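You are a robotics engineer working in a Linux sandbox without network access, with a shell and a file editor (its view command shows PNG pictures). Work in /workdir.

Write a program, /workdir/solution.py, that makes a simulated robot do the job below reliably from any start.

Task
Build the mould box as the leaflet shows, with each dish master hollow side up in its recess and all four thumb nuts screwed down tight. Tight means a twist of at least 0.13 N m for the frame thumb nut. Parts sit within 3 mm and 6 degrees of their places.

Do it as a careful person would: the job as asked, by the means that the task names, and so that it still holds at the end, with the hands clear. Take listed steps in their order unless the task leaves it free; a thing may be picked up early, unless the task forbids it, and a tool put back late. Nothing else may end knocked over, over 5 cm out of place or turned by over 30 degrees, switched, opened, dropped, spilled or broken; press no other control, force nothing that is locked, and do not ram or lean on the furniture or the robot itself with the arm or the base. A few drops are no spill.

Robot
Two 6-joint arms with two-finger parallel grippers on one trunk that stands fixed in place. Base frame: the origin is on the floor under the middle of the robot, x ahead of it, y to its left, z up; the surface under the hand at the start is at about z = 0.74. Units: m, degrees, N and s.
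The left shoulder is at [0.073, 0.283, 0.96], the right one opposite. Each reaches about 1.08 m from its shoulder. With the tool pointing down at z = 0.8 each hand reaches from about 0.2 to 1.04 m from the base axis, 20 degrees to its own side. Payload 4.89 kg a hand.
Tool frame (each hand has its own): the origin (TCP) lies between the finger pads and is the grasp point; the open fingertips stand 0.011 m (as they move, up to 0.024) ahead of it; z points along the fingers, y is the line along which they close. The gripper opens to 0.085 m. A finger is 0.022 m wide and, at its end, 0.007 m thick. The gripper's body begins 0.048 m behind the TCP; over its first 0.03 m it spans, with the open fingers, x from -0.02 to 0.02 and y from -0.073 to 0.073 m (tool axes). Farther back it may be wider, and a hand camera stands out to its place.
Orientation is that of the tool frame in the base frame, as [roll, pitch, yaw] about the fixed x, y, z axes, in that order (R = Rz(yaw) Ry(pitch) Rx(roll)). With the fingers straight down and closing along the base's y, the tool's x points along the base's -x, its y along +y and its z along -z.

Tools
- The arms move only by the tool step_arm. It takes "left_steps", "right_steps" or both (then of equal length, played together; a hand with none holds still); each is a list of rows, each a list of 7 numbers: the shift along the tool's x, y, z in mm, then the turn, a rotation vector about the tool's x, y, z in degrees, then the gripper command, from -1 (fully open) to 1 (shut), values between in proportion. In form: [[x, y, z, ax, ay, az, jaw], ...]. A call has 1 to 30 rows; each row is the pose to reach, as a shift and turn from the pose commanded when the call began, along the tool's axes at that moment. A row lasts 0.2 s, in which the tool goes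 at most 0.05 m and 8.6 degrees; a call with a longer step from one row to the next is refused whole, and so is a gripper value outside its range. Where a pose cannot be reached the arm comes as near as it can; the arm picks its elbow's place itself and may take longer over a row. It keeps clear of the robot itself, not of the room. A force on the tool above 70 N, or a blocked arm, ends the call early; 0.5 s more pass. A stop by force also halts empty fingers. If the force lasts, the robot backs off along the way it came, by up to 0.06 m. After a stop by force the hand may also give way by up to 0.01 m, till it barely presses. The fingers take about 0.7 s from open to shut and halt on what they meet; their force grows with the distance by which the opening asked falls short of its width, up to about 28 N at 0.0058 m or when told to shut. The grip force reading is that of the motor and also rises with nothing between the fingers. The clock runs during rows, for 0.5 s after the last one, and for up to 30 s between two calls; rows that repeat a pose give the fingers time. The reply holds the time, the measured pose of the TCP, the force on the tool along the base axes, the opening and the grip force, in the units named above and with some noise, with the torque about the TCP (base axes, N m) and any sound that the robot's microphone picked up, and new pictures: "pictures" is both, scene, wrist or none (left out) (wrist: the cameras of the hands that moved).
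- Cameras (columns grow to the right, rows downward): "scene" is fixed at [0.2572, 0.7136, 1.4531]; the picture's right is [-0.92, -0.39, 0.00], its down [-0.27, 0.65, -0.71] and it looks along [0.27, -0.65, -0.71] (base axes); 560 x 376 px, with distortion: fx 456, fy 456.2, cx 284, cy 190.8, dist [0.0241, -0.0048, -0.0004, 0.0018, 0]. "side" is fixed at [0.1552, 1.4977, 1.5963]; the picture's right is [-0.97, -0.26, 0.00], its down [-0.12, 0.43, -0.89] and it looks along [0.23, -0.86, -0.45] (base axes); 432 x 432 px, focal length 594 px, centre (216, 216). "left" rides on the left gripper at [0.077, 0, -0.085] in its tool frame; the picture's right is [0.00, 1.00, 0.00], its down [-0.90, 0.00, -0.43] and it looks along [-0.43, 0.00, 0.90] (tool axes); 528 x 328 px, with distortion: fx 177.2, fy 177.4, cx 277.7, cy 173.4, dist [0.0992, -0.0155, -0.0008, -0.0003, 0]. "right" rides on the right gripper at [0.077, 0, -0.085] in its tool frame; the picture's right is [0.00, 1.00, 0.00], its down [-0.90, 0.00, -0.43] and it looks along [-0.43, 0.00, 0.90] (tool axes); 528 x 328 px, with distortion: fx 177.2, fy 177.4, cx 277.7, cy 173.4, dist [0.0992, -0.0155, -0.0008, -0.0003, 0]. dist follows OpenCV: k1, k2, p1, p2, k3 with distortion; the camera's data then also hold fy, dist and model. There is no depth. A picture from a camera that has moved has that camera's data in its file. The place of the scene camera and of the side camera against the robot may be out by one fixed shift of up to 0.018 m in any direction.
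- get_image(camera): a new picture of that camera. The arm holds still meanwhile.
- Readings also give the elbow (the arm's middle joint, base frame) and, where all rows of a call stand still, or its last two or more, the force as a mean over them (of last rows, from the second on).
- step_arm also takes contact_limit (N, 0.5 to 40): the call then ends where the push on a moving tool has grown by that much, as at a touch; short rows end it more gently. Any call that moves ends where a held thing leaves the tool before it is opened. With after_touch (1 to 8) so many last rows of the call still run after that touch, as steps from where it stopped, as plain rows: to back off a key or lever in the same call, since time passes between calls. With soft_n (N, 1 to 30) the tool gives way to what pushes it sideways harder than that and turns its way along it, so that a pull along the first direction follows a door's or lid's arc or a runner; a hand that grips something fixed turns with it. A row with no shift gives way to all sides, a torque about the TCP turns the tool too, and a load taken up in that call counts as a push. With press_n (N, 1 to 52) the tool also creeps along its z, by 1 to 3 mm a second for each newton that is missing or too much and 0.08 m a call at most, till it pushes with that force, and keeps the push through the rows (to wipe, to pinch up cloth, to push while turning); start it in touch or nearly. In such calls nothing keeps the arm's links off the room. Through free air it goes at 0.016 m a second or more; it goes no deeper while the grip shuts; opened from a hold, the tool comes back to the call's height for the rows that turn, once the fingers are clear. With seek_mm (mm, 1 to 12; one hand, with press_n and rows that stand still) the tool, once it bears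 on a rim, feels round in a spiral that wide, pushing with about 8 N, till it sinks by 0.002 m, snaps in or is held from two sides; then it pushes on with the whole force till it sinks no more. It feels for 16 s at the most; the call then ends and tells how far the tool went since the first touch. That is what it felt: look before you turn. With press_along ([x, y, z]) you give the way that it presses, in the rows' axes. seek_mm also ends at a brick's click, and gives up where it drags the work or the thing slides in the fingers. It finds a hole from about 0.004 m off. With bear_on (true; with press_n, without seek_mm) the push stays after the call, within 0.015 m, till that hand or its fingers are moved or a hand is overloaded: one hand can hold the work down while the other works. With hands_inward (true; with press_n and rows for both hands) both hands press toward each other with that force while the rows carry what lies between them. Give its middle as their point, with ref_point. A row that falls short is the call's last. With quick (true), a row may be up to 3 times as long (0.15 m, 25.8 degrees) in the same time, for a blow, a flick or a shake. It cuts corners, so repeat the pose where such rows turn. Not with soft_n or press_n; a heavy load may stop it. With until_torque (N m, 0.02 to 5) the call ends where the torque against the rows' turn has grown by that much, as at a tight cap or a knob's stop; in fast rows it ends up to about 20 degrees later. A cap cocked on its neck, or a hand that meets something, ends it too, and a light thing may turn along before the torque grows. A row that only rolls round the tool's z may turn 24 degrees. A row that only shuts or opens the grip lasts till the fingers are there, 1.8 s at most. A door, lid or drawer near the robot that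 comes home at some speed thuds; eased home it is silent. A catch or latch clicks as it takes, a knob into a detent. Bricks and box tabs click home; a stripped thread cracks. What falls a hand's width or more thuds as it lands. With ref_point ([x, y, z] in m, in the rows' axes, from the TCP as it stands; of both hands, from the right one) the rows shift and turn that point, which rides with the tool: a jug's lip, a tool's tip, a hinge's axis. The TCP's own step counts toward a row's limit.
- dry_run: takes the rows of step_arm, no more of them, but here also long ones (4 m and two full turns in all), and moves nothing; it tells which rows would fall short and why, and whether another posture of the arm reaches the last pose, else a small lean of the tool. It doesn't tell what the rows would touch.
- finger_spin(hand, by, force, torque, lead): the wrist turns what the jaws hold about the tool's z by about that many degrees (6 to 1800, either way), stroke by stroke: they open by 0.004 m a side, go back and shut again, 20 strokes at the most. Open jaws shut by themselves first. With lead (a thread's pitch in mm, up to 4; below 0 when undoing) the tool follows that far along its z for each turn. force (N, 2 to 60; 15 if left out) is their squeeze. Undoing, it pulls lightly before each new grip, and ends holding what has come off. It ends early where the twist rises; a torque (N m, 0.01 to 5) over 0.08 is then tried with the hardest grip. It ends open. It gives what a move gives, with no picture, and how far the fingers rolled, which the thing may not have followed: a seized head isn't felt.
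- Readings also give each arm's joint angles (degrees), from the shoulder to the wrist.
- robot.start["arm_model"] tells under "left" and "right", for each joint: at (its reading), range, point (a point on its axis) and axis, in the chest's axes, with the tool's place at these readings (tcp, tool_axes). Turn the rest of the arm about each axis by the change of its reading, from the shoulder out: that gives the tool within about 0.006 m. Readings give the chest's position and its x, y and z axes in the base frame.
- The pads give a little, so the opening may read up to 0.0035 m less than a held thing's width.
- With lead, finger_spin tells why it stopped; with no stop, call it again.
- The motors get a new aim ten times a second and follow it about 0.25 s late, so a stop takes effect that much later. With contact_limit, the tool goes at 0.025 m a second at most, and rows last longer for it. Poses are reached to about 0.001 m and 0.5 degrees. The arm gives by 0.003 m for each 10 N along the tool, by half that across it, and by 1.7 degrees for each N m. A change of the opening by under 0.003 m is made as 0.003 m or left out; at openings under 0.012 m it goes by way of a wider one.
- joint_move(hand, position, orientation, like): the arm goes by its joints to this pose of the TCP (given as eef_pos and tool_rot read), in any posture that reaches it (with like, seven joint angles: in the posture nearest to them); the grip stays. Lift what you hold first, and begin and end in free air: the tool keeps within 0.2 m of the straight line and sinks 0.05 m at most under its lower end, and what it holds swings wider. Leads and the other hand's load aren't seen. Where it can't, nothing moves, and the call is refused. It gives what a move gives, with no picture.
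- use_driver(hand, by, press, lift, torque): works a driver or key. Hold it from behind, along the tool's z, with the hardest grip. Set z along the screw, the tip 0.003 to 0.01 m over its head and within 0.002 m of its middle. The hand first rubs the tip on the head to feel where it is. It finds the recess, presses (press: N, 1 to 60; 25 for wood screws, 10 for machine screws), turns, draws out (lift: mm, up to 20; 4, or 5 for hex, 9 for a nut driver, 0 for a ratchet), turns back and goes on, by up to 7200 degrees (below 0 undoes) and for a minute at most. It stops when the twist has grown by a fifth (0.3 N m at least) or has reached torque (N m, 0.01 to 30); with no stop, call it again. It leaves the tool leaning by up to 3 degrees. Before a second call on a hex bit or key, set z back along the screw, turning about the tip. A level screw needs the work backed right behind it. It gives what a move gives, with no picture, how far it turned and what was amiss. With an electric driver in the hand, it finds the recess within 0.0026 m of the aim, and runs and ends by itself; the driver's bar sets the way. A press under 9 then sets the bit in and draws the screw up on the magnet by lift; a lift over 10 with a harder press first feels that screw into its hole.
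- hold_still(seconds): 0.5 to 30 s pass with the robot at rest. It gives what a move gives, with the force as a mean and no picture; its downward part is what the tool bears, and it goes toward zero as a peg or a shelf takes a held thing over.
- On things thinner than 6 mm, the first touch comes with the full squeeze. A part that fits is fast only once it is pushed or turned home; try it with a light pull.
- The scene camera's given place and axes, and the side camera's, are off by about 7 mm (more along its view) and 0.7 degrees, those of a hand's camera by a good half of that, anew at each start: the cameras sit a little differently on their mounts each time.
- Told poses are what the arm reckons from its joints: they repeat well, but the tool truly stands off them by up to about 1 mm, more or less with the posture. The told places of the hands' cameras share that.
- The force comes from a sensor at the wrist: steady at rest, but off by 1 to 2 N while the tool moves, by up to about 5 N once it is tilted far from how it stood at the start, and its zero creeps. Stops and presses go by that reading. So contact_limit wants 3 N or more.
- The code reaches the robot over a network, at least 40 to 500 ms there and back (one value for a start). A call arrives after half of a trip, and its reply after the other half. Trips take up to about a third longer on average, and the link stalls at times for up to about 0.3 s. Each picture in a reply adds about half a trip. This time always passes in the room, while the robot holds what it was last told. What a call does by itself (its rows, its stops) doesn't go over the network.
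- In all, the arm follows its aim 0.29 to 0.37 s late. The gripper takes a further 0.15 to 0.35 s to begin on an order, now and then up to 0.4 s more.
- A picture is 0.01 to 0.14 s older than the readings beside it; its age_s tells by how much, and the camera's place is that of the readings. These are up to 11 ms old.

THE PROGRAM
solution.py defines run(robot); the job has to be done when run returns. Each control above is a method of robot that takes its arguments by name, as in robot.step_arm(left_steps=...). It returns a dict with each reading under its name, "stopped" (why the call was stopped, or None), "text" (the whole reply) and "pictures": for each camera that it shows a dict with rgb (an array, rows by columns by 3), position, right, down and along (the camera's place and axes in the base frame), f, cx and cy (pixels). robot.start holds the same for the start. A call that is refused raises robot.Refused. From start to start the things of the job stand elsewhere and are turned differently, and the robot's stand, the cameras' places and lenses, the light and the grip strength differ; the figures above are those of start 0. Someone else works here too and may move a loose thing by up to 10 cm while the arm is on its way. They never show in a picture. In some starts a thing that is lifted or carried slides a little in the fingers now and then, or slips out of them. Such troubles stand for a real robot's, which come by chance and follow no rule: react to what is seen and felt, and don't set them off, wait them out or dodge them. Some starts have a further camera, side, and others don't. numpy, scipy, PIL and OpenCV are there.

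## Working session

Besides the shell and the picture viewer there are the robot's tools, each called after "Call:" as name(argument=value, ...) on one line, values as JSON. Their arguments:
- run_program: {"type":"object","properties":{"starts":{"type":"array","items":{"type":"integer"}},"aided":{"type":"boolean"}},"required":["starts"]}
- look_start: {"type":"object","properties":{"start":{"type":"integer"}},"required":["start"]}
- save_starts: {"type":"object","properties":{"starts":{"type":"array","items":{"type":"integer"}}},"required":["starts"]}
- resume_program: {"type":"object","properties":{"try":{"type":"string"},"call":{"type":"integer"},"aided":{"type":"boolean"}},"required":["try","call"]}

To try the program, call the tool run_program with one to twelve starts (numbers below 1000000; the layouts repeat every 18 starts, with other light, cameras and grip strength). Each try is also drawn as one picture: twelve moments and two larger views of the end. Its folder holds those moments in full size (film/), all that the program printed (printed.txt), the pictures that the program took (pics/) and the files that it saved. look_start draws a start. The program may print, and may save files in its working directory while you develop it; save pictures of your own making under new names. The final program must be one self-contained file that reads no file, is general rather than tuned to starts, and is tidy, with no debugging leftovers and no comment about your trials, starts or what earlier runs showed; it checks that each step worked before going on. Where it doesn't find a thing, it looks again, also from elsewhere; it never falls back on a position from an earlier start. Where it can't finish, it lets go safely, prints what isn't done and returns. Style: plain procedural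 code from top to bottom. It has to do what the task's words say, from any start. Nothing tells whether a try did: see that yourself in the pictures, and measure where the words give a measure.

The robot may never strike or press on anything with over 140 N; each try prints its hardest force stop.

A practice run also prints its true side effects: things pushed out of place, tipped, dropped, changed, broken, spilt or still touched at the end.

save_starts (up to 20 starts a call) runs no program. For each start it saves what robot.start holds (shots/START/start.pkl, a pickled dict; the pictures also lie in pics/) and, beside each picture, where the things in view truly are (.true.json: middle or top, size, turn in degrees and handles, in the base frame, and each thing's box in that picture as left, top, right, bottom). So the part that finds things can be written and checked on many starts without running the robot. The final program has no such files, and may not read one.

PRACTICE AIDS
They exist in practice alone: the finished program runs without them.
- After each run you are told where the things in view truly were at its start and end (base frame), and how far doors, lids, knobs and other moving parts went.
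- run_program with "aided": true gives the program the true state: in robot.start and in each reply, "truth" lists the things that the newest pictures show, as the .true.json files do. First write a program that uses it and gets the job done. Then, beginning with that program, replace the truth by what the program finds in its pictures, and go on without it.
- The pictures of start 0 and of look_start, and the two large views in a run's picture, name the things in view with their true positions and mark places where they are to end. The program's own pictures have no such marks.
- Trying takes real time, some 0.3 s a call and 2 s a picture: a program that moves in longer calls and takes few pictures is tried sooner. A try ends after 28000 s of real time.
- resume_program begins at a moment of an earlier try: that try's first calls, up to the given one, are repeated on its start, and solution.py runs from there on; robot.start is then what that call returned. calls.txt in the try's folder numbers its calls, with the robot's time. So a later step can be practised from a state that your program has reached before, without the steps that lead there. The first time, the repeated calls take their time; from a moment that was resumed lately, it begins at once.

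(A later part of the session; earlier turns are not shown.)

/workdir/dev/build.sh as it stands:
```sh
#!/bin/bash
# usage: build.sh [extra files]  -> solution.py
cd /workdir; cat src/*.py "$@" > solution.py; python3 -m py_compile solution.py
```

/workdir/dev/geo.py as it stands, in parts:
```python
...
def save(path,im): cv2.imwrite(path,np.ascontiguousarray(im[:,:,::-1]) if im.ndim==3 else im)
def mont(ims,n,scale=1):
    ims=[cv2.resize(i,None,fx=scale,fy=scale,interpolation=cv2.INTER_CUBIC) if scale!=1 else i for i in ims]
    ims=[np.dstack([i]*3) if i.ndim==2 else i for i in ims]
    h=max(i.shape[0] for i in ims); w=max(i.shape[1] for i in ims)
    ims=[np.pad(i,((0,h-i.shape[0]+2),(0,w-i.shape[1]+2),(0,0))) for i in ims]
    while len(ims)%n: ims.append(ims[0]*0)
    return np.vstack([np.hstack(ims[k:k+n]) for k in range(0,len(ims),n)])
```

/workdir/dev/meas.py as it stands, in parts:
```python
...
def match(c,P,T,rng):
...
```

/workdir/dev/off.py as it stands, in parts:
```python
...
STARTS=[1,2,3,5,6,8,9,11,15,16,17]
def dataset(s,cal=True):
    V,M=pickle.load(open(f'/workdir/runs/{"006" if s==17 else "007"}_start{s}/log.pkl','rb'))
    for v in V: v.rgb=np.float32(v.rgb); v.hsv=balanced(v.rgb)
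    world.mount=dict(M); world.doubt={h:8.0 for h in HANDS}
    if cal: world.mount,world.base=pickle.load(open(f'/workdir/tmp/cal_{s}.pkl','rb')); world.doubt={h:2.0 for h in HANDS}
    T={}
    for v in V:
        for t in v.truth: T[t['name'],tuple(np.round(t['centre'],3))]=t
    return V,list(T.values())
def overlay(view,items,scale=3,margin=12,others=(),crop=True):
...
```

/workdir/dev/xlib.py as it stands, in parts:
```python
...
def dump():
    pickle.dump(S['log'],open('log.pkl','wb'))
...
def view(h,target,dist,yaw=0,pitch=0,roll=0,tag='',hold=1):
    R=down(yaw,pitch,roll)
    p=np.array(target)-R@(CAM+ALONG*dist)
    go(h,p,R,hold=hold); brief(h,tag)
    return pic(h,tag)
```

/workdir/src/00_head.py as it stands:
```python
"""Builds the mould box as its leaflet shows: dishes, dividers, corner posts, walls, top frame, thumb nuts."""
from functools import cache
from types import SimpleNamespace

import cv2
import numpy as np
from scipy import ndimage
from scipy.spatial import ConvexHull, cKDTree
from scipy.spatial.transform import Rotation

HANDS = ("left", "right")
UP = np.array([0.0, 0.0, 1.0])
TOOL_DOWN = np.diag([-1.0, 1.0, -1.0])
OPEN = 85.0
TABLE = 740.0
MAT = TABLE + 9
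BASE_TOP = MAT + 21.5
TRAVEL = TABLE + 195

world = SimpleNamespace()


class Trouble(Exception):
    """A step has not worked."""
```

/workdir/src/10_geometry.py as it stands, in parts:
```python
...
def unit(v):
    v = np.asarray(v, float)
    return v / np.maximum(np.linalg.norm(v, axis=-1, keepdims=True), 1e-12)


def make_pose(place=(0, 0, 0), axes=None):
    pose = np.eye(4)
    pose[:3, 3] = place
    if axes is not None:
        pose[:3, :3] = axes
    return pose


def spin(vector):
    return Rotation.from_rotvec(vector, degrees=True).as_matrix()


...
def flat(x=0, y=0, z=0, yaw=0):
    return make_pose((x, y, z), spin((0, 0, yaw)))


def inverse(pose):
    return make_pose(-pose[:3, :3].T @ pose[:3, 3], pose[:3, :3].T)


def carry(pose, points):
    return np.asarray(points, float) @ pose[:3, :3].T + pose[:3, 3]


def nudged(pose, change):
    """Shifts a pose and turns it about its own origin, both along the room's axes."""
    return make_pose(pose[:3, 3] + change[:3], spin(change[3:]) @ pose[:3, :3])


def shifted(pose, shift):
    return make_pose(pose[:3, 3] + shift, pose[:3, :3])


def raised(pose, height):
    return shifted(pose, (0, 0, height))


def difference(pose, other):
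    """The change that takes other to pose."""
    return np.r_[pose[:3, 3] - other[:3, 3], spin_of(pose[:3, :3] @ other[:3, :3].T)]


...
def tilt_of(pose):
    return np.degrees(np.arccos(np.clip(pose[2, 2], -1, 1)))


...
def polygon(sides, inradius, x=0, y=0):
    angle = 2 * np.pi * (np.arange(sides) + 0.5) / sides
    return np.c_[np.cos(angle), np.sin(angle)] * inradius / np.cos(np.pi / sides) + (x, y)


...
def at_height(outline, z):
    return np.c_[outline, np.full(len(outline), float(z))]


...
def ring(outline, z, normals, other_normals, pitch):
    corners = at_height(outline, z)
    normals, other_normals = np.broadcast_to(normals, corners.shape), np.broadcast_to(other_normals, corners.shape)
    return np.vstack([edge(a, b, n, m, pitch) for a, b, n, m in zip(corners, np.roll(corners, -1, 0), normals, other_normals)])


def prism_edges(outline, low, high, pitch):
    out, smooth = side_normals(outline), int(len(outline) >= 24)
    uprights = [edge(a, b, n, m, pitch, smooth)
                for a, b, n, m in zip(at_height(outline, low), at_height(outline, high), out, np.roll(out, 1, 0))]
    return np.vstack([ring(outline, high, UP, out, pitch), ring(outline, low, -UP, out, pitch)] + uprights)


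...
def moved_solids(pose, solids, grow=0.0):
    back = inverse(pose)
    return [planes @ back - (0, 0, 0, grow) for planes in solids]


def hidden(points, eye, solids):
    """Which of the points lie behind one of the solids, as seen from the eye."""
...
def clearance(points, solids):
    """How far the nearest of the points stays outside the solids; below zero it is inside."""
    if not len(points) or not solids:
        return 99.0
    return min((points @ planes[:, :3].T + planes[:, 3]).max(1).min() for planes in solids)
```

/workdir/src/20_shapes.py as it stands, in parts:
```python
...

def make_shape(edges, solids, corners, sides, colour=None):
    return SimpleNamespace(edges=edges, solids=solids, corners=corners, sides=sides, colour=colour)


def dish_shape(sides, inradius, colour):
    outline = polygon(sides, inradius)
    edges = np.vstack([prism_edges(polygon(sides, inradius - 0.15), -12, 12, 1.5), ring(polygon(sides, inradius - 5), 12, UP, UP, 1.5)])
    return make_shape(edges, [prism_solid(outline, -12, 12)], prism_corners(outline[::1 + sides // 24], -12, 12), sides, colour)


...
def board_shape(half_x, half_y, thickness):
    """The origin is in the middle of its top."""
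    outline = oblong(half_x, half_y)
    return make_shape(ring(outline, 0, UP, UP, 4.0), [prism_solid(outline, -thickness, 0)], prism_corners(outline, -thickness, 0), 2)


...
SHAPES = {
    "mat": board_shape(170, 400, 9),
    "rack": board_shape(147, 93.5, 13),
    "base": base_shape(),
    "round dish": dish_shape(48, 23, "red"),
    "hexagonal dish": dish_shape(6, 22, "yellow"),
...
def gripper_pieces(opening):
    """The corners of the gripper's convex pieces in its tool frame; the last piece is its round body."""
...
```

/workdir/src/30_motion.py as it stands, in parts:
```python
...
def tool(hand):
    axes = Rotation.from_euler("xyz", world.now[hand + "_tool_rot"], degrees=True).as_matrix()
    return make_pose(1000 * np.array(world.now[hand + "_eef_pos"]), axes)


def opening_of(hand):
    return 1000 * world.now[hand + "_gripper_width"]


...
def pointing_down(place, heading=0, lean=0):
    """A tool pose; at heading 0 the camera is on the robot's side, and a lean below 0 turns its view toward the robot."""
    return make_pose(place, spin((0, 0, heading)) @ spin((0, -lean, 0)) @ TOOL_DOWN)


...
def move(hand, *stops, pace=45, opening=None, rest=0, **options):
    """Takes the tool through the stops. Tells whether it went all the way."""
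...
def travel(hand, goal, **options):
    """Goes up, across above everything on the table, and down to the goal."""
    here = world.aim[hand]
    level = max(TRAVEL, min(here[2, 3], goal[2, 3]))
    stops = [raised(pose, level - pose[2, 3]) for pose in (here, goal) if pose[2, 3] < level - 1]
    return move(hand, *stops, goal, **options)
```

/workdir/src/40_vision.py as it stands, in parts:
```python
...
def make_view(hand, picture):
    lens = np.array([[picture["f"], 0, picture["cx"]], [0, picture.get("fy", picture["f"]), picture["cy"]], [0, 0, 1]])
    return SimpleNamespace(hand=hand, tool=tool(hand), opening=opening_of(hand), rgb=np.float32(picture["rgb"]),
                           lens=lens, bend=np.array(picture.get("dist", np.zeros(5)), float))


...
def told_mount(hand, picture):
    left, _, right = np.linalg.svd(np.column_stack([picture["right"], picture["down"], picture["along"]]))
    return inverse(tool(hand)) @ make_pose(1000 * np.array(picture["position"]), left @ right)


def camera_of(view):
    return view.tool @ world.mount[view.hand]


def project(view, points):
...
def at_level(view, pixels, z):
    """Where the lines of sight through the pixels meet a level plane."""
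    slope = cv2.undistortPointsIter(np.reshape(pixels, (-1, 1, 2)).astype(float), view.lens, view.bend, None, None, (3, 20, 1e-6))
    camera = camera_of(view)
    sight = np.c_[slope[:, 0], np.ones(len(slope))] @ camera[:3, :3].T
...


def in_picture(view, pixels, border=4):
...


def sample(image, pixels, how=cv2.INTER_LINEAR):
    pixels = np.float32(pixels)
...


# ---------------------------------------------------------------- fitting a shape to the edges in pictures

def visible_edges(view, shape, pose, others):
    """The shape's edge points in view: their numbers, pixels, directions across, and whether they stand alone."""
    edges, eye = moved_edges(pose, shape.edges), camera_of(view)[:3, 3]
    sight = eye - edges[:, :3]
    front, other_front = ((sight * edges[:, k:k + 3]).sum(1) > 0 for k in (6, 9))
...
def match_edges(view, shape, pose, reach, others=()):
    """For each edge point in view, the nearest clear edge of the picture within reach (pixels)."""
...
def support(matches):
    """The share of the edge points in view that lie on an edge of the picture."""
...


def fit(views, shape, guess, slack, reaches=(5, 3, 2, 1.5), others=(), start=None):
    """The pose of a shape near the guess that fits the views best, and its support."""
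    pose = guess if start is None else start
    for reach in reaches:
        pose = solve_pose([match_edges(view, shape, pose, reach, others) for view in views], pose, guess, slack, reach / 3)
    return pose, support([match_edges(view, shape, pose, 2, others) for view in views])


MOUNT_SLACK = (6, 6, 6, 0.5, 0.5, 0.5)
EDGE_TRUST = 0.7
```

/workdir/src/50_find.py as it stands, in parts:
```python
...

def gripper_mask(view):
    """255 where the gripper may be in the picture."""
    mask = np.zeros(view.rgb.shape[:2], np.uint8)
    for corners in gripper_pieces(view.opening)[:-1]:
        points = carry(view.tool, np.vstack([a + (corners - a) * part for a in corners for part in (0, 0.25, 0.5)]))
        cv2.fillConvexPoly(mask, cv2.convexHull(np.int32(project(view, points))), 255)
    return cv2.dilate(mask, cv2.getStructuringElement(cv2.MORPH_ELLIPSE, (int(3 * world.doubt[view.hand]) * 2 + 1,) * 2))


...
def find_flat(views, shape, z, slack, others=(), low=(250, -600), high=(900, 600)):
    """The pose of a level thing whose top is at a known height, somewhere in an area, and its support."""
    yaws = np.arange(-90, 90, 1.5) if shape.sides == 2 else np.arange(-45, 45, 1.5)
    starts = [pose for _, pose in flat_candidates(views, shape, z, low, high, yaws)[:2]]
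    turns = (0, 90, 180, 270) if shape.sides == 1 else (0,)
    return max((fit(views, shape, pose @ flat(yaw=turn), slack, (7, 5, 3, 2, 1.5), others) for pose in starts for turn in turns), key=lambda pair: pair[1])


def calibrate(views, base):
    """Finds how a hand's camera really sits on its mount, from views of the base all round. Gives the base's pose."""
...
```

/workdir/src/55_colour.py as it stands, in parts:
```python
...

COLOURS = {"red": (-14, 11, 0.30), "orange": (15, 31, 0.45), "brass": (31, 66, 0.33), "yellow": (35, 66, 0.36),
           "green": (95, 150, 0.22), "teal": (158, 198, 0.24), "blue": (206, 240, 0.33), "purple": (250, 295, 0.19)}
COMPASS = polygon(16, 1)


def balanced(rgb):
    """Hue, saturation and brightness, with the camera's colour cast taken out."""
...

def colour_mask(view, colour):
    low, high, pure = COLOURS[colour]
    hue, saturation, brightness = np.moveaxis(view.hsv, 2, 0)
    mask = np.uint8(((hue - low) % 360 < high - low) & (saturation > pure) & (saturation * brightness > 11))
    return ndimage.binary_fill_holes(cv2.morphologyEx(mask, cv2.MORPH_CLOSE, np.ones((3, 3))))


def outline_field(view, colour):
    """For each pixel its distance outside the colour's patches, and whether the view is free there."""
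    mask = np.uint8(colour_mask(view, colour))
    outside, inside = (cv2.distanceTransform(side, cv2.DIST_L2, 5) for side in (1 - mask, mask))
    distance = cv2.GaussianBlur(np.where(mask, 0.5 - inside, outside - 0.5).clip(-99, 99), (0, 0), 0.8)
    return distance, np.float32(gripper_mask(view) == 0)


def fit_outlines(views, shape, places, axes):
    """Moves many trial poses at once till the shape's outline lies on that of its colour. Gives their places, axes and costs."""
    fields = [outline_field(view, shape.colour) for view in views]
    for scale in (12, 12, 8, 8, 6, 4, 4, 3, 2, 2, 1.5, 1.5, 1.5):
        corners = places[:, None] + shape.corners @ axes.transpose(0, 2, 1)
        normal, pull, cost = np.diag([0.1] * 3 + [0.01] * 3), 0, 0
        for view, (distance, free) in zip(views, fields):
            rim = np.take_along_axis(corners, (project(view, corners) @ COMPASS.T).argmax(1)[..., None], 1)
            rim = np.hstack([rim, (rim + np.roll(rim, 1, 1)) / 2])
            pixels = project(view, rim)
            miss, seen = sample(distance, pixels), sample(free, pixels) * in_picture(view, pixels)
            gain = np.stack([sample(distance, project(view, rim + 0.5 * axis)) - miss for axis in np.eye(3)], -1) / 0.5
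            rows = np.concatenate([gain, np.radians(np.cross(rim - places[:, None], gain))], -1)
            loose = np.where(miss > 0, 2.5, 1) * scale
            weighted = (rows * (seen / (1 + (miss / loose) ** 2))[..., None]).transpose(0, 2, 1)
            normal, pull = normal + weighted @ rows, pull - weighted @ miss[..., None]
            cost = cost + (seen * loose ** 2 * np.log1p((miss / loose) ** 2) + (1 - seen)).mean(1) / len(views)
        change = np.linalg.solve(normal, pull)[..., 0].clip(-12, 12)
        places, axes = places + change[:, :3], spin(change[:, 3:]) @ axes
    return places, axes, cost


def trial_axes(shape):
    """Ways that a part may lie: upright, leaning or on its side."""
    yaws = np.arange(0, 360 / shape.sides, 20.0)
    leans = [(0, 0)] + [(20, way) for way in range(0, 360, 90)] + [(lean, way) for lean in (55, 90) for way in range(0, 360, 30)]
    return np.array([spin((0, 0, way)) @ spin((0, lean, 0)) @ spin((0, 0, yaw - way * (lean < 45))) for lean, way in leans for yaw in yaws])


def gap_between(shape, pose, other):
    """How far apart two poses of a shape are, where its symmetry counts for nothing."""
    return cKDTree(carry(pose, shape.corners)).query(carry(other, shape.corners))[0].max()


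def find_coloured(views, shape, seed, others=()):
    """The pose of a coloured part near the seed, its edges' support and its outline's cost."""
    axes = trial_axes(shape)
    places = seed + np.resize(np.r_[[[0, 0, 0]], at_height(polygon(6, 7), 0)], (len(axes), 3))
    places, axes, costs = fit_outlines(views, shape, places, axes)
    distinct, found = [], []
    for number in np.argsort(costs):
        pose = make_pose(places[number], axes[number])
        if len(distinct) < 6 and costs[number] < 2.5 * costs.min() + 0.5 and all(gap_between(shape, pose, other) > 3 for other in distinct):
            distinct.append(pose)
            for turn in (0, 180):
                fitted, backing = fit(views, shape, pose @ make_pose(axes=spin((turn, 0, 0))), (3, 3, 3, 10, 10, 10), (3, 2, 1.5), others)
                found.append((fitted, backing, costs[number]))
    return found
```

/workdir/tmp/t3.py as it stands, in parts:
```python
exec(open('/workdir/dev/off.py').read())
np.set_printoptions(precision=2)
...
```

```bash
cd /workdir && python3 - <<'E'
p='/workdir/src/20_shapes.py'; s=open(p).read()
s=s.replace("make_shape(ring(outline, 0, UP, UP, 4.0), ","make_shape(prism_edges(outline, -thickness, 0, 4.0), ")
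open(p,'w').write(s)
p='/workdir/src/40_vision.py'; s=open(p).read()
s=s.replace('''    return SimpleNamespace(hand=hand, tool=tool(hand), opening=opening_of(hand), rgb=np.float32(picture["rgb"]),
''','''    rgb = np.float32(picture["rgb"])
    return SimpleNamespace(hand=hand, tool=tool(hand), opening=opening_of(hand), rgb=rgb, hsv=balanced(rgb), masks={},
''')
s=s.replace('''

MOUNT_SLACK = (6, 6, 6, 0.5, 0.5, 0.5)
EDGE_TRUST = 0.7
''','''

def best_fit(views, shape, guesses, slack, reaches=(5, 3, 2, 1.5), others=()):
    return max((fit(views, shape, guess, slack, reaches, others) for guess in guesses), key=lambda pair: pair[1])
''')
s=s.replace('''# ---------------------------------------------------------------- fitting a shape to the edges in pictures
''','''# ---------------------------------------------------------------- fitting a shape to the edges in pictures

MOUNT_SLACK = (6, 6, 6, 0.5, 0.5, 0.5)
EDGE_TRUST = 0.7

''')
s=s.replace("def fit(views, shape, guess, slack, reaches=(5, 3, 2, 1.5), others=(), start=None):","def fit(views, shape, guess, slack, reaches=(5, 3, 2, 1.5), others=()):").replace("    pose = guess if start is None else start\n","    pose = guess\n")
open(p,'w').write(s)
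p='/workdir/src/50_find.py'; s=open(p).read()
s=s.replace('''    return max((fit(views, shape, pose @ flat(yaw=turn), slack, (7, 5, 3, 2, 1.5), others) for pose in starts for turn in turns), key=lambda pair: pair[1])''','''    return best_fit(views, shape, [pose @ flat(yaw=turn) for pose in starts for turn in turns], slack, (7, 5, 3, 2, 1.5), others)''')
s=s.replace('''    mask = np.zeros(view.rgb.shape[:2], np.uint8)
    for corners in gripper_pieces(view.opening)[:-1]:
        points = carry(view.tool, np.vstack([a + (corners - a) * part for a in corners for part in (0, 0.25, 0.5)]))
        cv2.fillConvexPoly(mask, cv2.convexHull(np.int32(project(view, points))), 255)
    return cv2.dilate(mask, cv2.getStructuringElement(cv2.MORPH_ELLIPSE, (int(3 * world.doubt[view.hand]) * 2 + 1,) * 2))
''','''    pieces = [carry(view.tool, corners) for corners in gripper_pieces(view.opening)[:7]]
    return covered_by(view, pieces, int(3 * world.doubt[view.hand]))
''')
s=s.replace('''def gripper_mask(view):''','''def covered_by(view, bodies, margin):
    """255 where one of the convex bodies, given by their corners, is in the picture, or within a margin of it."""
    mask = np.zeros(view.rgb.shape[:2], np.uint8)
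    for corners in bodies:
        points = np.vstack([a + (corners - a) * part for a in corners for part in (0, 0.25, 0.5)])
        cv2.fillConvexPoly(mask, cv2.convexHull(np.int32(project(view, points).round())), 255)
    return cv2.dilate(mask, cv2.getStructuringElement(cv2.MORPH_ELLIPSE, (2 * margin + 1,) * 2))


def gripper_mask(view):''')
open(p,'w').write(s)
p='/workdir/dev/off.py'; s=open(p).read()
s=s.replace("v.hsv=balanced(v.rgb)","v.hsv=balanced(v.rgb); v.masks={}")
open(p,'w').write(s)

p='/workdir/src/55_colour.py'; s=open(p).read()
i=s.index('def colour_mask'); j=s.index('def fit_outlines')
s=s[:i]+'''def colour_mask(view, colour):
    if colour not in view.masks:
        low, high, pure = COLOURS[colour]
        hue, saturation, brightness = np.moveaxis(view.hsv, 2, 0)
        mask = np.uint8(((hue - low) % 360 < high - low) & (saturation > pure) & (saturation * brightness > 11))
        view.masks[colour] = np.uint8(ndimage.binary_fill_holes(cv2.morphologyEx(mask, cv2.MORPH_CLOSE, np.ones((3, 3)))))
    return view.masks[colour]


def outline_field(view, colour):
    """For each pixel its distance outside the colour's patches, and whether the view is free there."""
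    mask = colour_mask(view, colour)
    outside, inside = (cv2.distanceTransform(side, cv2.DIST_L2, 5) for side in (1 - mask, mask))
    distance = cv2.GaussianBlur(np.where(mask, 0.5 - inside, outside - 0.5).clip(-99, 99), (0, 0), 0.8)
    return distance, np.float32(gripper_mask(view) == 0)


'''+s[j:]
i=s.index('def find_coloured')
s=s[:i]+'''def hollow_side_up(views, shape, pose):
    """The pose, or the same turned over: a dish as its inner rim shows, anything else with its z upward."""
    both = sorted((pose, pose @ OVER), key=tilt_of)
    rims = [[match_edges(view, shape, way, 2) for view in views] for way in both]
    merits = [(support(matches) - 0.4) * sum(len(match.index) for match in matches) for matches in rims]
    return both[int(shape.hollow and merits[1] > merits[0])]


def settled(views, shape, pose, others=()):
    """Fits the pose anew as one that rests on the table or the mat, and level if it nearly is."""
    slack = np.array([3, 3, 3, 8, 8, 8.0])
    upright = pose[:3, abs(pose[2, :3]).argmax()]
    tilt = np.cross(upright * np.sign(upright[2]), UP)
    if np.linalg.norm(tilt) < np.sin(np.radians(6.5)):
        pose, slack[3:5] = nudged(pose, np.r_[0, 0, 0, np.degrees(tilt)]), 0.2
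    for level in (TABLE, MAT):
        gap = level - carry(pose, shape.corners)[:, 2].min()
        if abs(gap) < 3.5:
            pose, slack[2] = raised(pose, gap), 0.3
    return fit(views, shape, pose, slack, (2, 1.5), others)


def find_coloured(views, shape, seed, others=()):
    """The pose of a coloured part near the seed, and a mark for how well its edges and its outline match."""
    axes = trial_axes(shape)
    places = seed + np.resize(np.r_[[[0, 0, 0]], at_height(polygon(6, 7), 0)], (len(axes), 3))
    places, axes, costs = fit_outlines(views, shape, places, axes)
    tried, found = [], []
    for number in np.argsort(costs):
        pose = make_pose(places[number], axes[number])
        if len(tried) < 6 and costs[number] < 2.5 * costs.min() + 0.5 and all(gap_between(shape, pose, other) > 3 for other in tried):
            tried.append(pose)
            pose = fit(views, shape, pose, (3, 3, 3, 10, 10, 10), (3, 2), others)[0]
            pose, backing = settled(views, shape, hollow_side_up(views, shape, pose), others)
            lowest = carry(pose, shape.corners)[:, 2].min()
            found.append((pose, backing - 0.06 * costs[number] - 0.1 * (min(abs(lowest - TABLE), abs(lowest - MAT)) > 2)))
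    return max(found, key=lambda pair: pair[1])
'''
s=s.replace("COMPASS = polygon(16, 1)","COMPASS = polygon(16, 1)\nOVER = make_pose(axes=spin((180, 0, 0)))").replace('"brass": (31, 66, 0.33)','"brass": (31, 66, 0.36)')
open(p,'w').write(s)
p='/workdir/src/20_shapes.py'; s=open(p).read()
s=s.replace('''def make_shape(edges, solids, corners, sides, colour=None):
    return SimpleNamespace(edges=edges, solids=solids, corners=corners, sides=sides, colour=colour)''','''def make_shape(edges, solids, corners, sides, colour=None, hollow=False):
    return SimpleNamespace(edges=edges, solids=solids, corners=corners, sides=sides, colour=colour, hollow=hollow)''')
s=s.replace("-12, 12), sides, colour)","-12, 12), sides, colour, True)")
open(p,'w').write(s)
E
cat > src/60_things.py <<'E'


# ---------------------------------------------------------------- keeping track of the things on the table

SMALL_PARTS = {"round dish": 1, "hexagonal dish": 1, "square dish": 1, "triangular dish": 1, "post": 4, "nut": 4}


def add_thing(kind, pose):
    """A thing that has been built in has a seat: its pose on the base."""
    world.things.append(SimpleNamespace(kind=kind, shape=SHAPES[kind], pose=pose, seat=None))
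    return world.things[-1]


def forget(thing):
    world.things = [other for other in world.things if other is not thing]


def things_of(kind):
    return [thing for thing in world.things if thing.kind == kind]


def neighbours(place, radius, but=None):
    return [thing for thing in world.things if thing is not but
            and np.linalg.norm(thing.pose[:2, 3] - place[:2]) < radius + np.linalg.norm(thing.shape.corners[:, :2], axis=1).max()]


def screens_at(place, but=None, radius=70):
    """The solids that may hide something at this place."""
    return [planes for thing in neighbours(place, radius, but) if thing.kind != "mat"
            for planes in moved_solids(thing.pose, thing.shape.solids, -0.5)]


def clear_views(views, place, others=()):
    """The views that show a place, the nearest first."""
    def shows(view):
        pixel = project(view, place[None])
        return (in_picture(view, pixel, 12)[0] and not sample(gripper_mask(view), pixel[None])[0, 0]
                and not hidden(place[None], camera_of(view)[:3, 3], others)[0])
    return sorted(filter(shows, views), key=lambda view: np.linalg.norm(camera_of(view)[:3, 3] - place))


def colour_share(view, thing):
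    """How much of the thing's place in the picture has its colour; None where too little of it can be seen."""
    points = carry(thing.pose, 0.8 * thing.shape.edges[::3, :3])
    pixels = project(view, points)
    seen = in_picture(view, pixels) & (sample(gripper_mask(view), pixels[None])[0] == 0)
    seen &= ~hidden(points, camera_of(view)[:3, 3], screens_at(thing.pose[:3, 3], thing))
    return sample(colour_mask(view, thing.shape.colour), pixels[None, seen]).mean() if seen.mean() > 0.5 else None


def stray_patches(view, kind):
    """The places of the patches that have this kind's colour and about its size, and that no known thing accounts for."""
    shape, eye = SHAPES[kind], camera_of(view)[:3, 3]
    known = [carry(thing.pose, thing.shape.corners) for thing in world.things if thing.shape.colour or thing.kind == "rack"]
    free = (covered_by(view, known, 3) | gripper_mask(view)) == 0
    count, _, boxes, middles = cv2.connectedComponentsWithStats(colour_mask(view, shape.colour) & free)
    size, patches = np.ptp(shape.corners, axis=0), []
    for area, middle in zip(boxes[1:, 4], middles[1:]):
        place = at_level(view, middle, MAT + size[2] / 2 - 3)[0]
        on_mat, distance = carry(inverse(world.mat.pose), place), np.linalg.norm(place - eye)
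        share = area * (distance / view.lens[0, 0]) ** 2 * (unit(place - eye) @ camera_of(view)[:3, 2]) ** 3 / size[:2].prod()
        if 0.3 < share < (2 if kind == "nut" else 6) and -225 < on_mat[0] < 230 and abs(on_mat[1]) < 560 and distance < 450:
            patches.append((distance, place))
    return patches


def notice(views):
    """Drops the small parts that the views no longer show, and adds those that they newly show."""
    for thing in world.things:
        if thing.kind in SMALL_PARTS and thing.seat is None:
            near = [view for view in views[-1:] if np.linalg.norm(camera_of(view)[:3, 3] - thing.pose[:3, 3]) < 330]
            if any(share is not None and share < 0.25 for share in (colour_share(view, thing) for view in near)):
                forget(thing)
    for kind, count in SMALL_PARTS.items():
        tried = []
        while len(things_of(kind)) + (world.carrying == kind) < count and len(tried) < 12:
            patches = sorted((patch for view in views for patch in stray_patches(view, kind)), key=lambda patch: patch[0])
            seeds = [place for _, place in patches if all(np.linalg.norm(place - old) > 5 for old in tried)]
            if not seeds:
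                break
            tried.append(seeds[0])
            others = screens_at(seeds[0])
            shown = clear_views(views, seeds[0], others)[:4]
            if len(shown) > 1:
                pose, mark = find_coloured(shown, SHAPES[kind], seeds[0], others)
                if mark > 0.42 and clearance(carry(pose, 0.6 * SHAPES[kind].corners), others) > 0:
                    add_thing(kind, pose)


def find_panels(views):
    """The dividers and walls that stand in the slots of the rack."""
    for slot in np.arange(-130, 131, 52):
        marks = []
        for kind in ("orange divider", "teal divider", "wall"):
            shape = SHAPES[kind]
            pose = world.rack.pose @ flat(slot, 0, -12 - shape.corners[:, 2].min(), 90)
            shown, others = clear_views(views, pose[:3, 3] + 20 * UP)[:4], screens_at(pose[:3, 3])
            guesses = [pose @ flat(0, shift) for shift in (-4, 0, 4)]
            pose, backing = best_fit(shown, shape, guesses, (2, 2, 0.3, 0.5, 0.5, 0.5), (3, 2, 1.5), others)
            thing = SimpleNamespace(shape=shape, pose=pose)
            share = np.mean([colour_share(view, thing) or 0 for view in shown]) if shape.colour else 0.3
            marks.append((share, backing, kind, pose))
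        _, backing, kind, pose = max(marks, key=lambda mark: mark[0])
        if backing > 0.3:
            add_thing(kind, pose)
E
cat > tmp/a.py <<'E'
exec(open('dev/off.py').read())
NAME={'round dish master':'round dish','hexagonal dish master':'hexagonal dish','square dish master':'square dish','triangular dish master':'triangular dish','grooved corner post':'post','wall panel':'wall','top frame':'frame','orange divider':'orange divider','teal divider':'teal divider'}
for s in [int(a) for a in sys.argv[1:]] or STARTS:
    V,T=dataset(s); t0=time.time()
    S=[v for v in V if v.tag=='survey']; A=[v for v in V if v.tag in('survey','base')]
    world.things=[]; world.carrying=None
    world.base=add_thing('base',world.base[0])
    fr=add_thing('frame',find_flat(S,SHAPES['frame'],769,(8,8,.3,.05,.05,2))[0])
    world.mat=add_thing('mat',find_flat(S,SHAPES['mat'],749,(8,8,.3,.05,.05,2),screens_at(np.zeros(3),radius=2000))[0])
    world.rack=add_thing('rack',world.mat.pose@flat(0,-285,13))
    find_panels(A); t1=time.time(); notice(A)
    out=[]
    for t in T:
        if t['name'] not in NAME: continue
        C=1000*np.array(t['centre']); k=NAME[t['name']]
        c=things_of(k)
        if not c: out.append(f'MISSING {k}'); continue
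        b=min(c,key=lambda x:np.linalg.norm(x.pose[:3,3]-C)); cs=carry(b.pose,b.shape.corners)
        loc=b.shape.corners; e=carry(b.pose,(loc.max(0)+loc.min(0))/2)-C
        if k=='triangular dish': e=e*[0,0,1]
        if np.linalg.norm(e)>2 or abs(tilt_of(b.pose)-t['tilt'])>4: out.append(f'{k} {e} tilt {tilt_of(b.pose):.0f}/{t["tilt"]}')
    print(s,'%.1f %.1fs'%(t1-t0,time.time()-t1),len(world.things),out)
    print('   nuts',[(n.pose[:3,3].round().tolist(),round(tilt_of(n.pose))) for n in things_of('nut')])
E
python3 tmp/a.py
```

```text
1 4.3 12.0s 21 ['round dish [-0.2  0.4  1.9] tilt 32/24', 'hexagonal dish [-2.8 -0.3 -0.5] tilt 0/0', 'square dish [ 0.2  3.4 -2.3] tilt 26/0', 'orange divider [ 1.1 -1.7 -0.4] tilt 0/0', 'post [-136.8  -21.2   -0. ] tilt 0/0', 'post [-3.2  4.6 11.4] tilt 8/0', 'wall [ 1.3 -1.5 -0.9] tilt 0/0', 'wall [ 1.6 -1.  -0.8] tilt 1/0', 'frame [-3.5  0.9  1. ] tilt 0/0']
   nuts [([560.0, -179.0, 756.0], 10), ([728.0, 38.0, 755.0], 9), ([486.0, 243.0, 755.0], 6), ([726.0, 145.0, 755.0], 9)]
2 3.8 7.4s 19 ['square dish [ 0.6 -3.5  4.7] tilt 30/16', 'MISSING triangular dish', 'wall [-0.5 -1.9 -0.8] tilt 0/0']
   nuts [([594.0, 268.0, 754.0], 0), ([452.0, 91.0, 757.0], 15)]
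3 4.3 7.8s 20 ['square dish [-0.6 -4.   7.5] tilt 47/0', 'triangular dish [-0.  -0.  -5.2] tilt 12/0', 'post [-13.4 -11.1  -4.6] tilt 73/0']
   nuts [([712.0, 295.0, 755.0], 8), ([540.0, 318.0, 756.0], 6)]
5 3.8 6.5s 19 ['MISSING square dish', 'triangular dish [ 0.  -0.   4.8] tilt 13/0', 'post [141.4 104.8  -0.2] tilt 0/0', 'post [ 0.8 -1.1  3.2] tilt 24/0', 'wall [ 0.1 -2.5 -0.4] tilt 1/0']
   nuts [([598.0, 144.0, 759.0], 84), ([481.0, 243.0, 759.0], 42), ([659.0, 208.0, 755.0], 9)]
6 3.6 6.1s 17 ['MISSING round dish', 'hexagonal dish [ 0.1 -1.9  3.1] tilt 9/0', 'square dish [1.8 1.4 9.8] tilt 81/0', 'triangular dish [ 0.   0.  -0.5] tilt 27/16', 'orange divider [-0.  -2.3  0.3] tilt 0/0', 'post [-17.4   4.6 -11.8] tilt 62/0', 'post [252.2 137.5  22.9] tilt 0/90', 'post [ 0.9 -0.9  2.1] tilt 8/0']
   nuts [([449.0, 476.0, 745.0], 0)]
8 3.6 6.1s 20 ['square dish [-0.1 -1.2  3.1] tilt 27/16', 'post [-3.7  0.8  0.8] tilt 87/90', 'frame [-1.9  0.4  1.2] tilt 0/0']
   nuts [([564.0, 266.0, 751.0], 47), ([648.0, 383.0, 751.0], 50)]
9 3.5 7.2s 22 ['square dish [ 0.2  2.  -1.3] tilt 82/0', 'teal divider [-0.3 -2.3 -0.1] tilt 1/0', 'wall [-0.4 -2.9 -0.1] tilt 1/0']
   nuts [([635.0, 54.0, 757.0], 7), ([835.0, 51.0, 751.0], 67), ([460.0, 10.0, 760.0], 74), ([435.0, 180.0, 751.0], 51)]
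11 3.5 6.4s 19 ['hexagonal dish [-2.9 -0.4  0.3] tilt 13/13', 'MISSING square dish', 'triangular dish [-0.   0.  -2.7] tilt 14/0', 'post [-10.8  -0.2  -7.3] tilt 82/90', 'post [-1.7  1.7 -7.1] tilt 5/0']
   nuts [([555.0, 305.0, 759.0], 41), ([628.0, 338.0, 759.0], 38)]
15 3.9 8.9s 19 ['MISSING square dish', 'triangular dish [-0.  -0.  -4.7] tilt 11/19', 'MISSING teal divider', 'post [102.1  35.3   8.8] tilt 0/0', 'post [-100.9 -146.7   -0.2] tilt 0/0', 'wall [-0.2  2.1  0.1] tilt 0/0']
   nuts [([832.0, 77.0, 763.0], 9), ([532.0, 240.0, 757.0], 19), ([564.0, 180.0, 757.0], 26), ([565.0, 303.0, 757.0], 15)]
16 3.5 6.2s 19 ['MISSING square dish', 'post [155.8 170.1  -0.3] tilt 0/0', 'post [ 0.6 -1.8 -5.1] tilt 16/0']
   nuts [([659.0, 242.0, 755.0], 8), ([599.0, 241.0, 757.0], 12), ([659.0, 301.0, 756.0], 9)]
17 3.0 8.1s 19 ['MISSING round dish', 'hexagonal dish [ 1.2 -0.   2.8] tilt 9/0', 'MISSING square dish', 'post [-6.9  2.3 -6.6] tilt 11/0', 'post [-4.7  2.  -6.4] tilt 9/0', 'post [14.2  4.9 -8.2] tilt 90/0']
   nuts [([366.0, 58.0, 756.0], 6), ([236.0, 167.0, 748.0], 21), ([505.0, 372.0, 756.0], 9)]
```

```bash
cd /workdir && cat > tmp/b.py <<'E'
exec(open('dev/off.py').read())
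NAME={'round dish master':'round dish','hexagonal dish master':'hexagonal dish','square dish master':'square dish','triangular dish master':'triangular dish','grooved corner post':'post'}
ims=[]
for s,nm in ((9,'square'),(5,'square'),(3,'square'),(17,'round'),(2,'triang'),(16,'square')):
    V,T=dataset(s); A=[v for v in V if v.tag in('survey','base')]
    t=[t for t in T if nm in t['name']][0]; C=1000*np.array(t['centre']); sh=SHAPES[NAME[t['name']]]
    shown=clear_views(A,C)[:4]
    p,m=find_coloured(shown,sh,C); print(s,C,p[:3,3]-C,tilt_of(p),m,[round(np.linalg.norm(camera_of(v)[:3,3]-C)) for v in shown])
    row=[]
    for v in shown:
        u=project(v,C).astype(int); im=overlay(v,[(sh,p)],4,crop=False); mk=cv2.resize(colour_mask(v,sh.colour),None,fx=4,fy=4,interpolation=0)
        cs,_=cv2.findContours(mk,cv2.RETR_LIST,cv2.CHAIN_APPROX_NONE); cv2.drawContours(im,cs,-1,(255,0,0))
        im=np.pad(im,((100,100),(100,100),(0,0))); row.append(im[u[1]*4:u[1]*4+200,u[0]*4:u[0]*4+200])
    ims+=row+[np.zeros((200,200,3),np.uint8)]*(4-len(row))
save('tmp/a.png',mont(ims,8))
E
python3 tmp/b.py
```

```text
9 [459. 311. 761.] [ 0.3  2.8 -0.9] 75.4690536499652 0.5074956314084227 [346, 376]
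5 [390. 271. 758.] [ 1.3  2.2 -3.7] 83.85375339335718 0.593252543134979 [341]
3 [511. 446. 761.] [-0.5  1.5 -1.2] 6.835848049257017 0.6016636747848845 [395, 451]
17 [320. 356. 761.] [-1.5 -0.1 -0. ] 0.02137850388711801 0.8760477777922049 [351]
2 [372. 370. 754.] [ 11.8  12.5 -17.9] 14.732851361901483 0.5667725378843276 [369]
16 [403. 363. 761.] [ 0.5  5.4 -1. ] 49.445348399750955 0.5809099212992382 [369]
```

View /workdir/tmp/a.png

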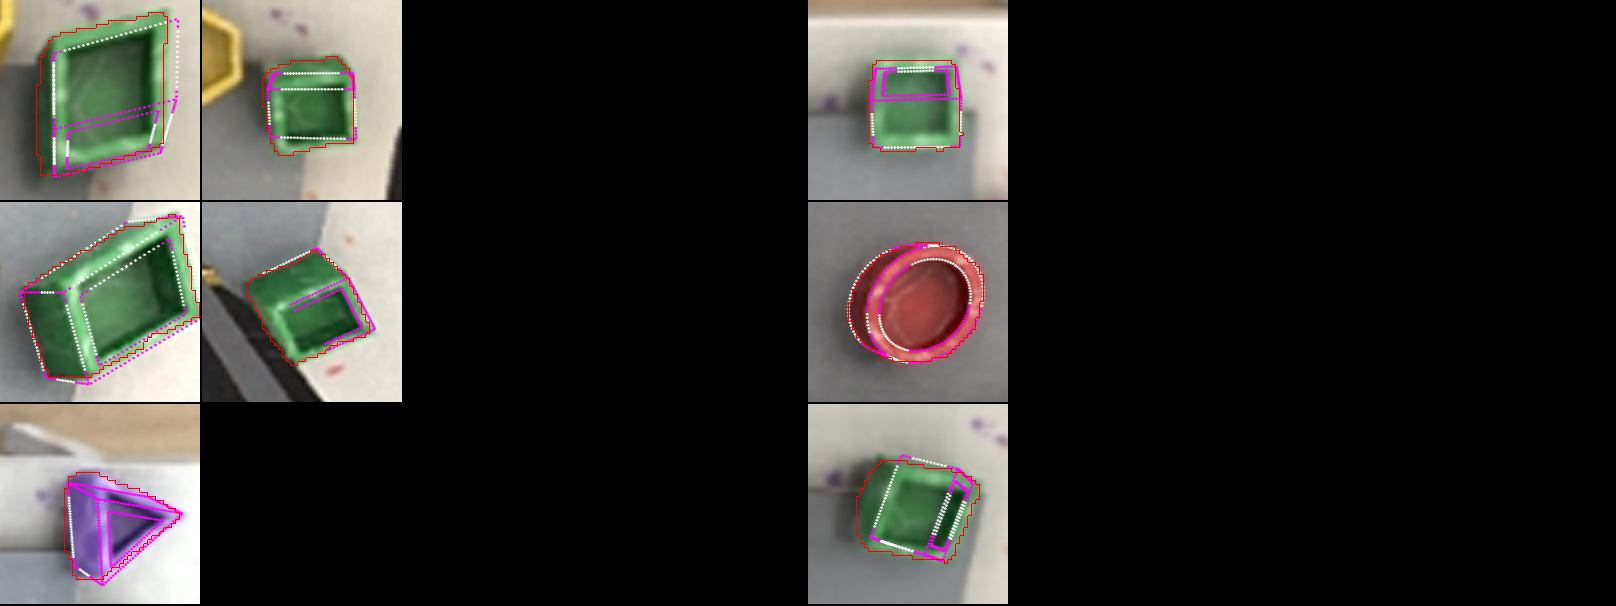

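```bash
cd /workdir && python3 - <<'E'
p='/workdir/src/55_colour.py'; s=open(p).read()
s=s.replace("np.where(mask, 0.5 - inside, outside - 0.5).clip(-99, 99)","np.where(mask, 1.2 - inside, outside + 0.2).clip(-99, 99)")
s=s.replace('''def fit_outlines(views, shape, places, axes):
    """Moves many trial poses at once till the shape's outline lies on that of its colour. Gives their places, axes and costs."""''','''def fit_outlines(views, shape, places, axes, level):
    """Moves many trial poses at once till the shape's outline lies on that of its colour: (cost, pose), the best first."""''')
s=s.replace("np.diag([0.1] * 3 + [0.01] * 3), 0, 0","np.diag([0.1, 0.1, 1e6, 1e6, 1e6, 0.01] if level else [0.1] * 3 + [0.01] * 3), 0, 0")
s=s.replace("    return places, axes, cost\n","    return [(cost[number], make_pose(places[number], axes[number])) for number in np.argsort(cost)]\n")
i=s.index('def trial_axes'); j=s.index('def gap_between')
s=s[:i]+'''def trial_poses(shape, seed, level):
    """Places and axes about the seed: upright on the table or the mat, or else leaning or on the side."""
    yaws, shifts = np.arange(0, 360 / shape.sides, 20.0), np.r_[[[0, 0, 0]], at_height(polygon(6, 9), 0)]
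    if level:
        places = [np.r_[seed[:2], z - shape.corners[:, 2].min()] + shift for z in (TABLE, MAT) for shift in shifts]
        return np.repeat(places, len(yaws), 0), np.array([spin((0, 0, yaw)) for _ in places for yaw in yaws])
    leans = [(20, way) for way in range(0, 360, 90)] + [(lean, way) for lean in (55, 90) for way in range(0, 360, 30)]
    axes = np.array([spin((0, 0, way)) @ spin((0, lean, 0)) @ spin((0, 0, yaw - way * (lean < 45))) for lean, way in leans for yaw in yaws])
    return seed + np.resize(0.7 * shifts, (len(axes), 3)), axes


'''+s[j:]
i=s.index('def find_coloured')
s=s[:i]+'''def find_coloured(views, shape, seed, others=()):
    """The pose of a coloured part near the seed, and a mark for how well its edges and its outline match."""
    found = []
    for level, count in ((True, 3), (False, 5)):
        trials, tried = fit_outlines(views, shape, *trial_poses(shape, seed, level), level), []
        for cost, pose in trials:
            if len(tried) < count and cost < 2.5 * trials[0][0] + 0.5 and all(gap_between(shape, pose, old) > 3 for old in tried):
                tried.append(pose)
                pose = fit(views, shape, pose, (3, 3, 0.3, 0.2, 0.2, 10) if level else (3, 3, 3, 10, 10, 10), (3, 2), others)[0]
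                pose, backing = settled(views, shape, hollow_side_up(views, shape, pose), others)
                afloat = abs(carry(pose, shape.corners)[:, 2].min() - (TABLE, MAT)).min() > 2
                found.append((pose, backing - 0.06 * cost - 0.1 * afloat + 0.03 * level))
    return max(found, key=lambda pair: pair[1])
'''
s=s.replace("min() - (TABLE, MAT)).min()","min() - np.array([TABLE, MAT])).min()")
open(p,'w').write(s)
E
cat > src/65_survey.py <<'E'


# ---------------------------------------------------------------- looking round

SIDE = {"left": 1, "right": -1}


def use(hand):
    """Takes the other hand out of the way."""
    other = HANDS[1 - HANDS.index(hand)]
    if other not in world.parked:
        travel(other, pointing_down((400, 430 * SIDE[other], TABLE + 320)))
    world.parked = {other}


def view_from(hand, pose):
    use(hand)
    move(hand, pose, rest=1) if min(pose[2, 3], world.aim[hand][2, 3]) > LOW_TRAVEL else travel(hand, pose, rest=1)
    return look(hand)


def aimed_at(hand, target, distance, heading=0, lean=0):
    """The tool pose from which the hand's camera looks at the target."""
    pose = pointing_down((0, 0, 0), heading, lean)
    camera = pose @ world.mount[hand]
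    return shifted(pose, target - camera[:3, 3] - distance * camera[:3, 2])


def overview(hand):
    return [view_from(hand, pointing_down((x, 220 * SIDE[hand], TABLE + 250), 0, -5)) for x in (360, 600)]


def views_round_base(hand, base):
    stations = ((0, -15, 270, 30), (-75, -15, 250, 25), (75, -15, 250, 25), (0, 10, 240, -10), (0, -25, 190, 20))
    return [view_from(hand, aimed_at(hand, base[:3, 3] + spin((0, 0, heading)) @ (ahead, 0, 0), distance, heading, lean))
            for heading, lean, distance, ahead in stations]


def sweep(hand, shift=0):
    """Close views over this hand's half of the mat."""
    views = []
    for x, y in ((-90, 60), (-90, 220), (-90, 380), (110, 360), (110, 190)):
        place = carry(world.mat.pose, (x + shift / 2, SIDE[hand] * (y + shift), 165))
        views.append(view_from(hand, pointing_down(np.maximum(place, (335, -900, 0)), 0, -12)))
    return views


def survey():
    views = overview("right") + overview("left")
    base, backing = find_flat(views, SHAPES["base"], BASE_TOP, (10, 10, 3, 1, 1, 3))
    if backing < 0.25:
        raise Trouble("the base is not found")
    found = []
    for hand in HANDS:
        round_base = views_round_base(hand, base)
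        found.append(calibrate(round_base, base))
        views += round_base
        if hand == "left":
            world.mat = add_thing("mat", find_flat(views[:4], SHAPES["mat"], MAT, LEVEL)[0])
        views += sweep(hand)
    world.base = add_thing("base", nudged(found[0], difference(found[1], found[0]) / 2))
    return views
E
sed -i 's/^TRAVEL = TABLE + 195/TRAVEL = TABLE + 195\nLOW_TRAVEL = TABLE + 125\nLEVEL = (8, 8, 0.3, 0.05, 0.05, 2)/' src/00_head.py
cat > dev/collect.py <<'E'

import pickle
def run(robot):
    world.robot, world.now = robot, dict(robot.start)
    world.aim={h:tool(h) for h in HANDS}; world.opening={h:OPEN for h in HANDS}; world.doubt={h:8.0 for h in HANDS}
    world.mount={h:told_mount(h,robot.start['pictures'][h]) for h in HANDS}
    world.things=[]; world.parked=set(); world.carrying=None
    log=[]; global look; look0=look
    def look(h):
        v=look0(h); v.truth=world.now.get('truth'); log.append(v); 
        if np.linalg.norm(world.aim[h]-tool(h))>3: print('short')
        return v
    views=survey()
    fr=add_thing('frame',find_flat(views[:4],SHAPES['frame'],769,LEVEL)[0])
    world.rack=add_thing('rack',world.mat.pose@flat(0,-285,13))
    notice(views)
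    for n in things_of('nut'):
        c=n.pose[:3,3]
        for hd in (-50,50):
            v=view_from('left',pointing_down((c[0],c[1],825 if abs(c[1]-world.base.pose[1,3])>200 else 870),hd)); v.nut=n.pose
    for v in log: v.rgb=np.uint8(v.rgb); v.hsv=None; v.masks={}
    pickle.dump((log,world.mount,world.base.pose),open('log.pkl','wb'))
E
dev/build.sh dev/collect.py
```

```text
(no output)
```

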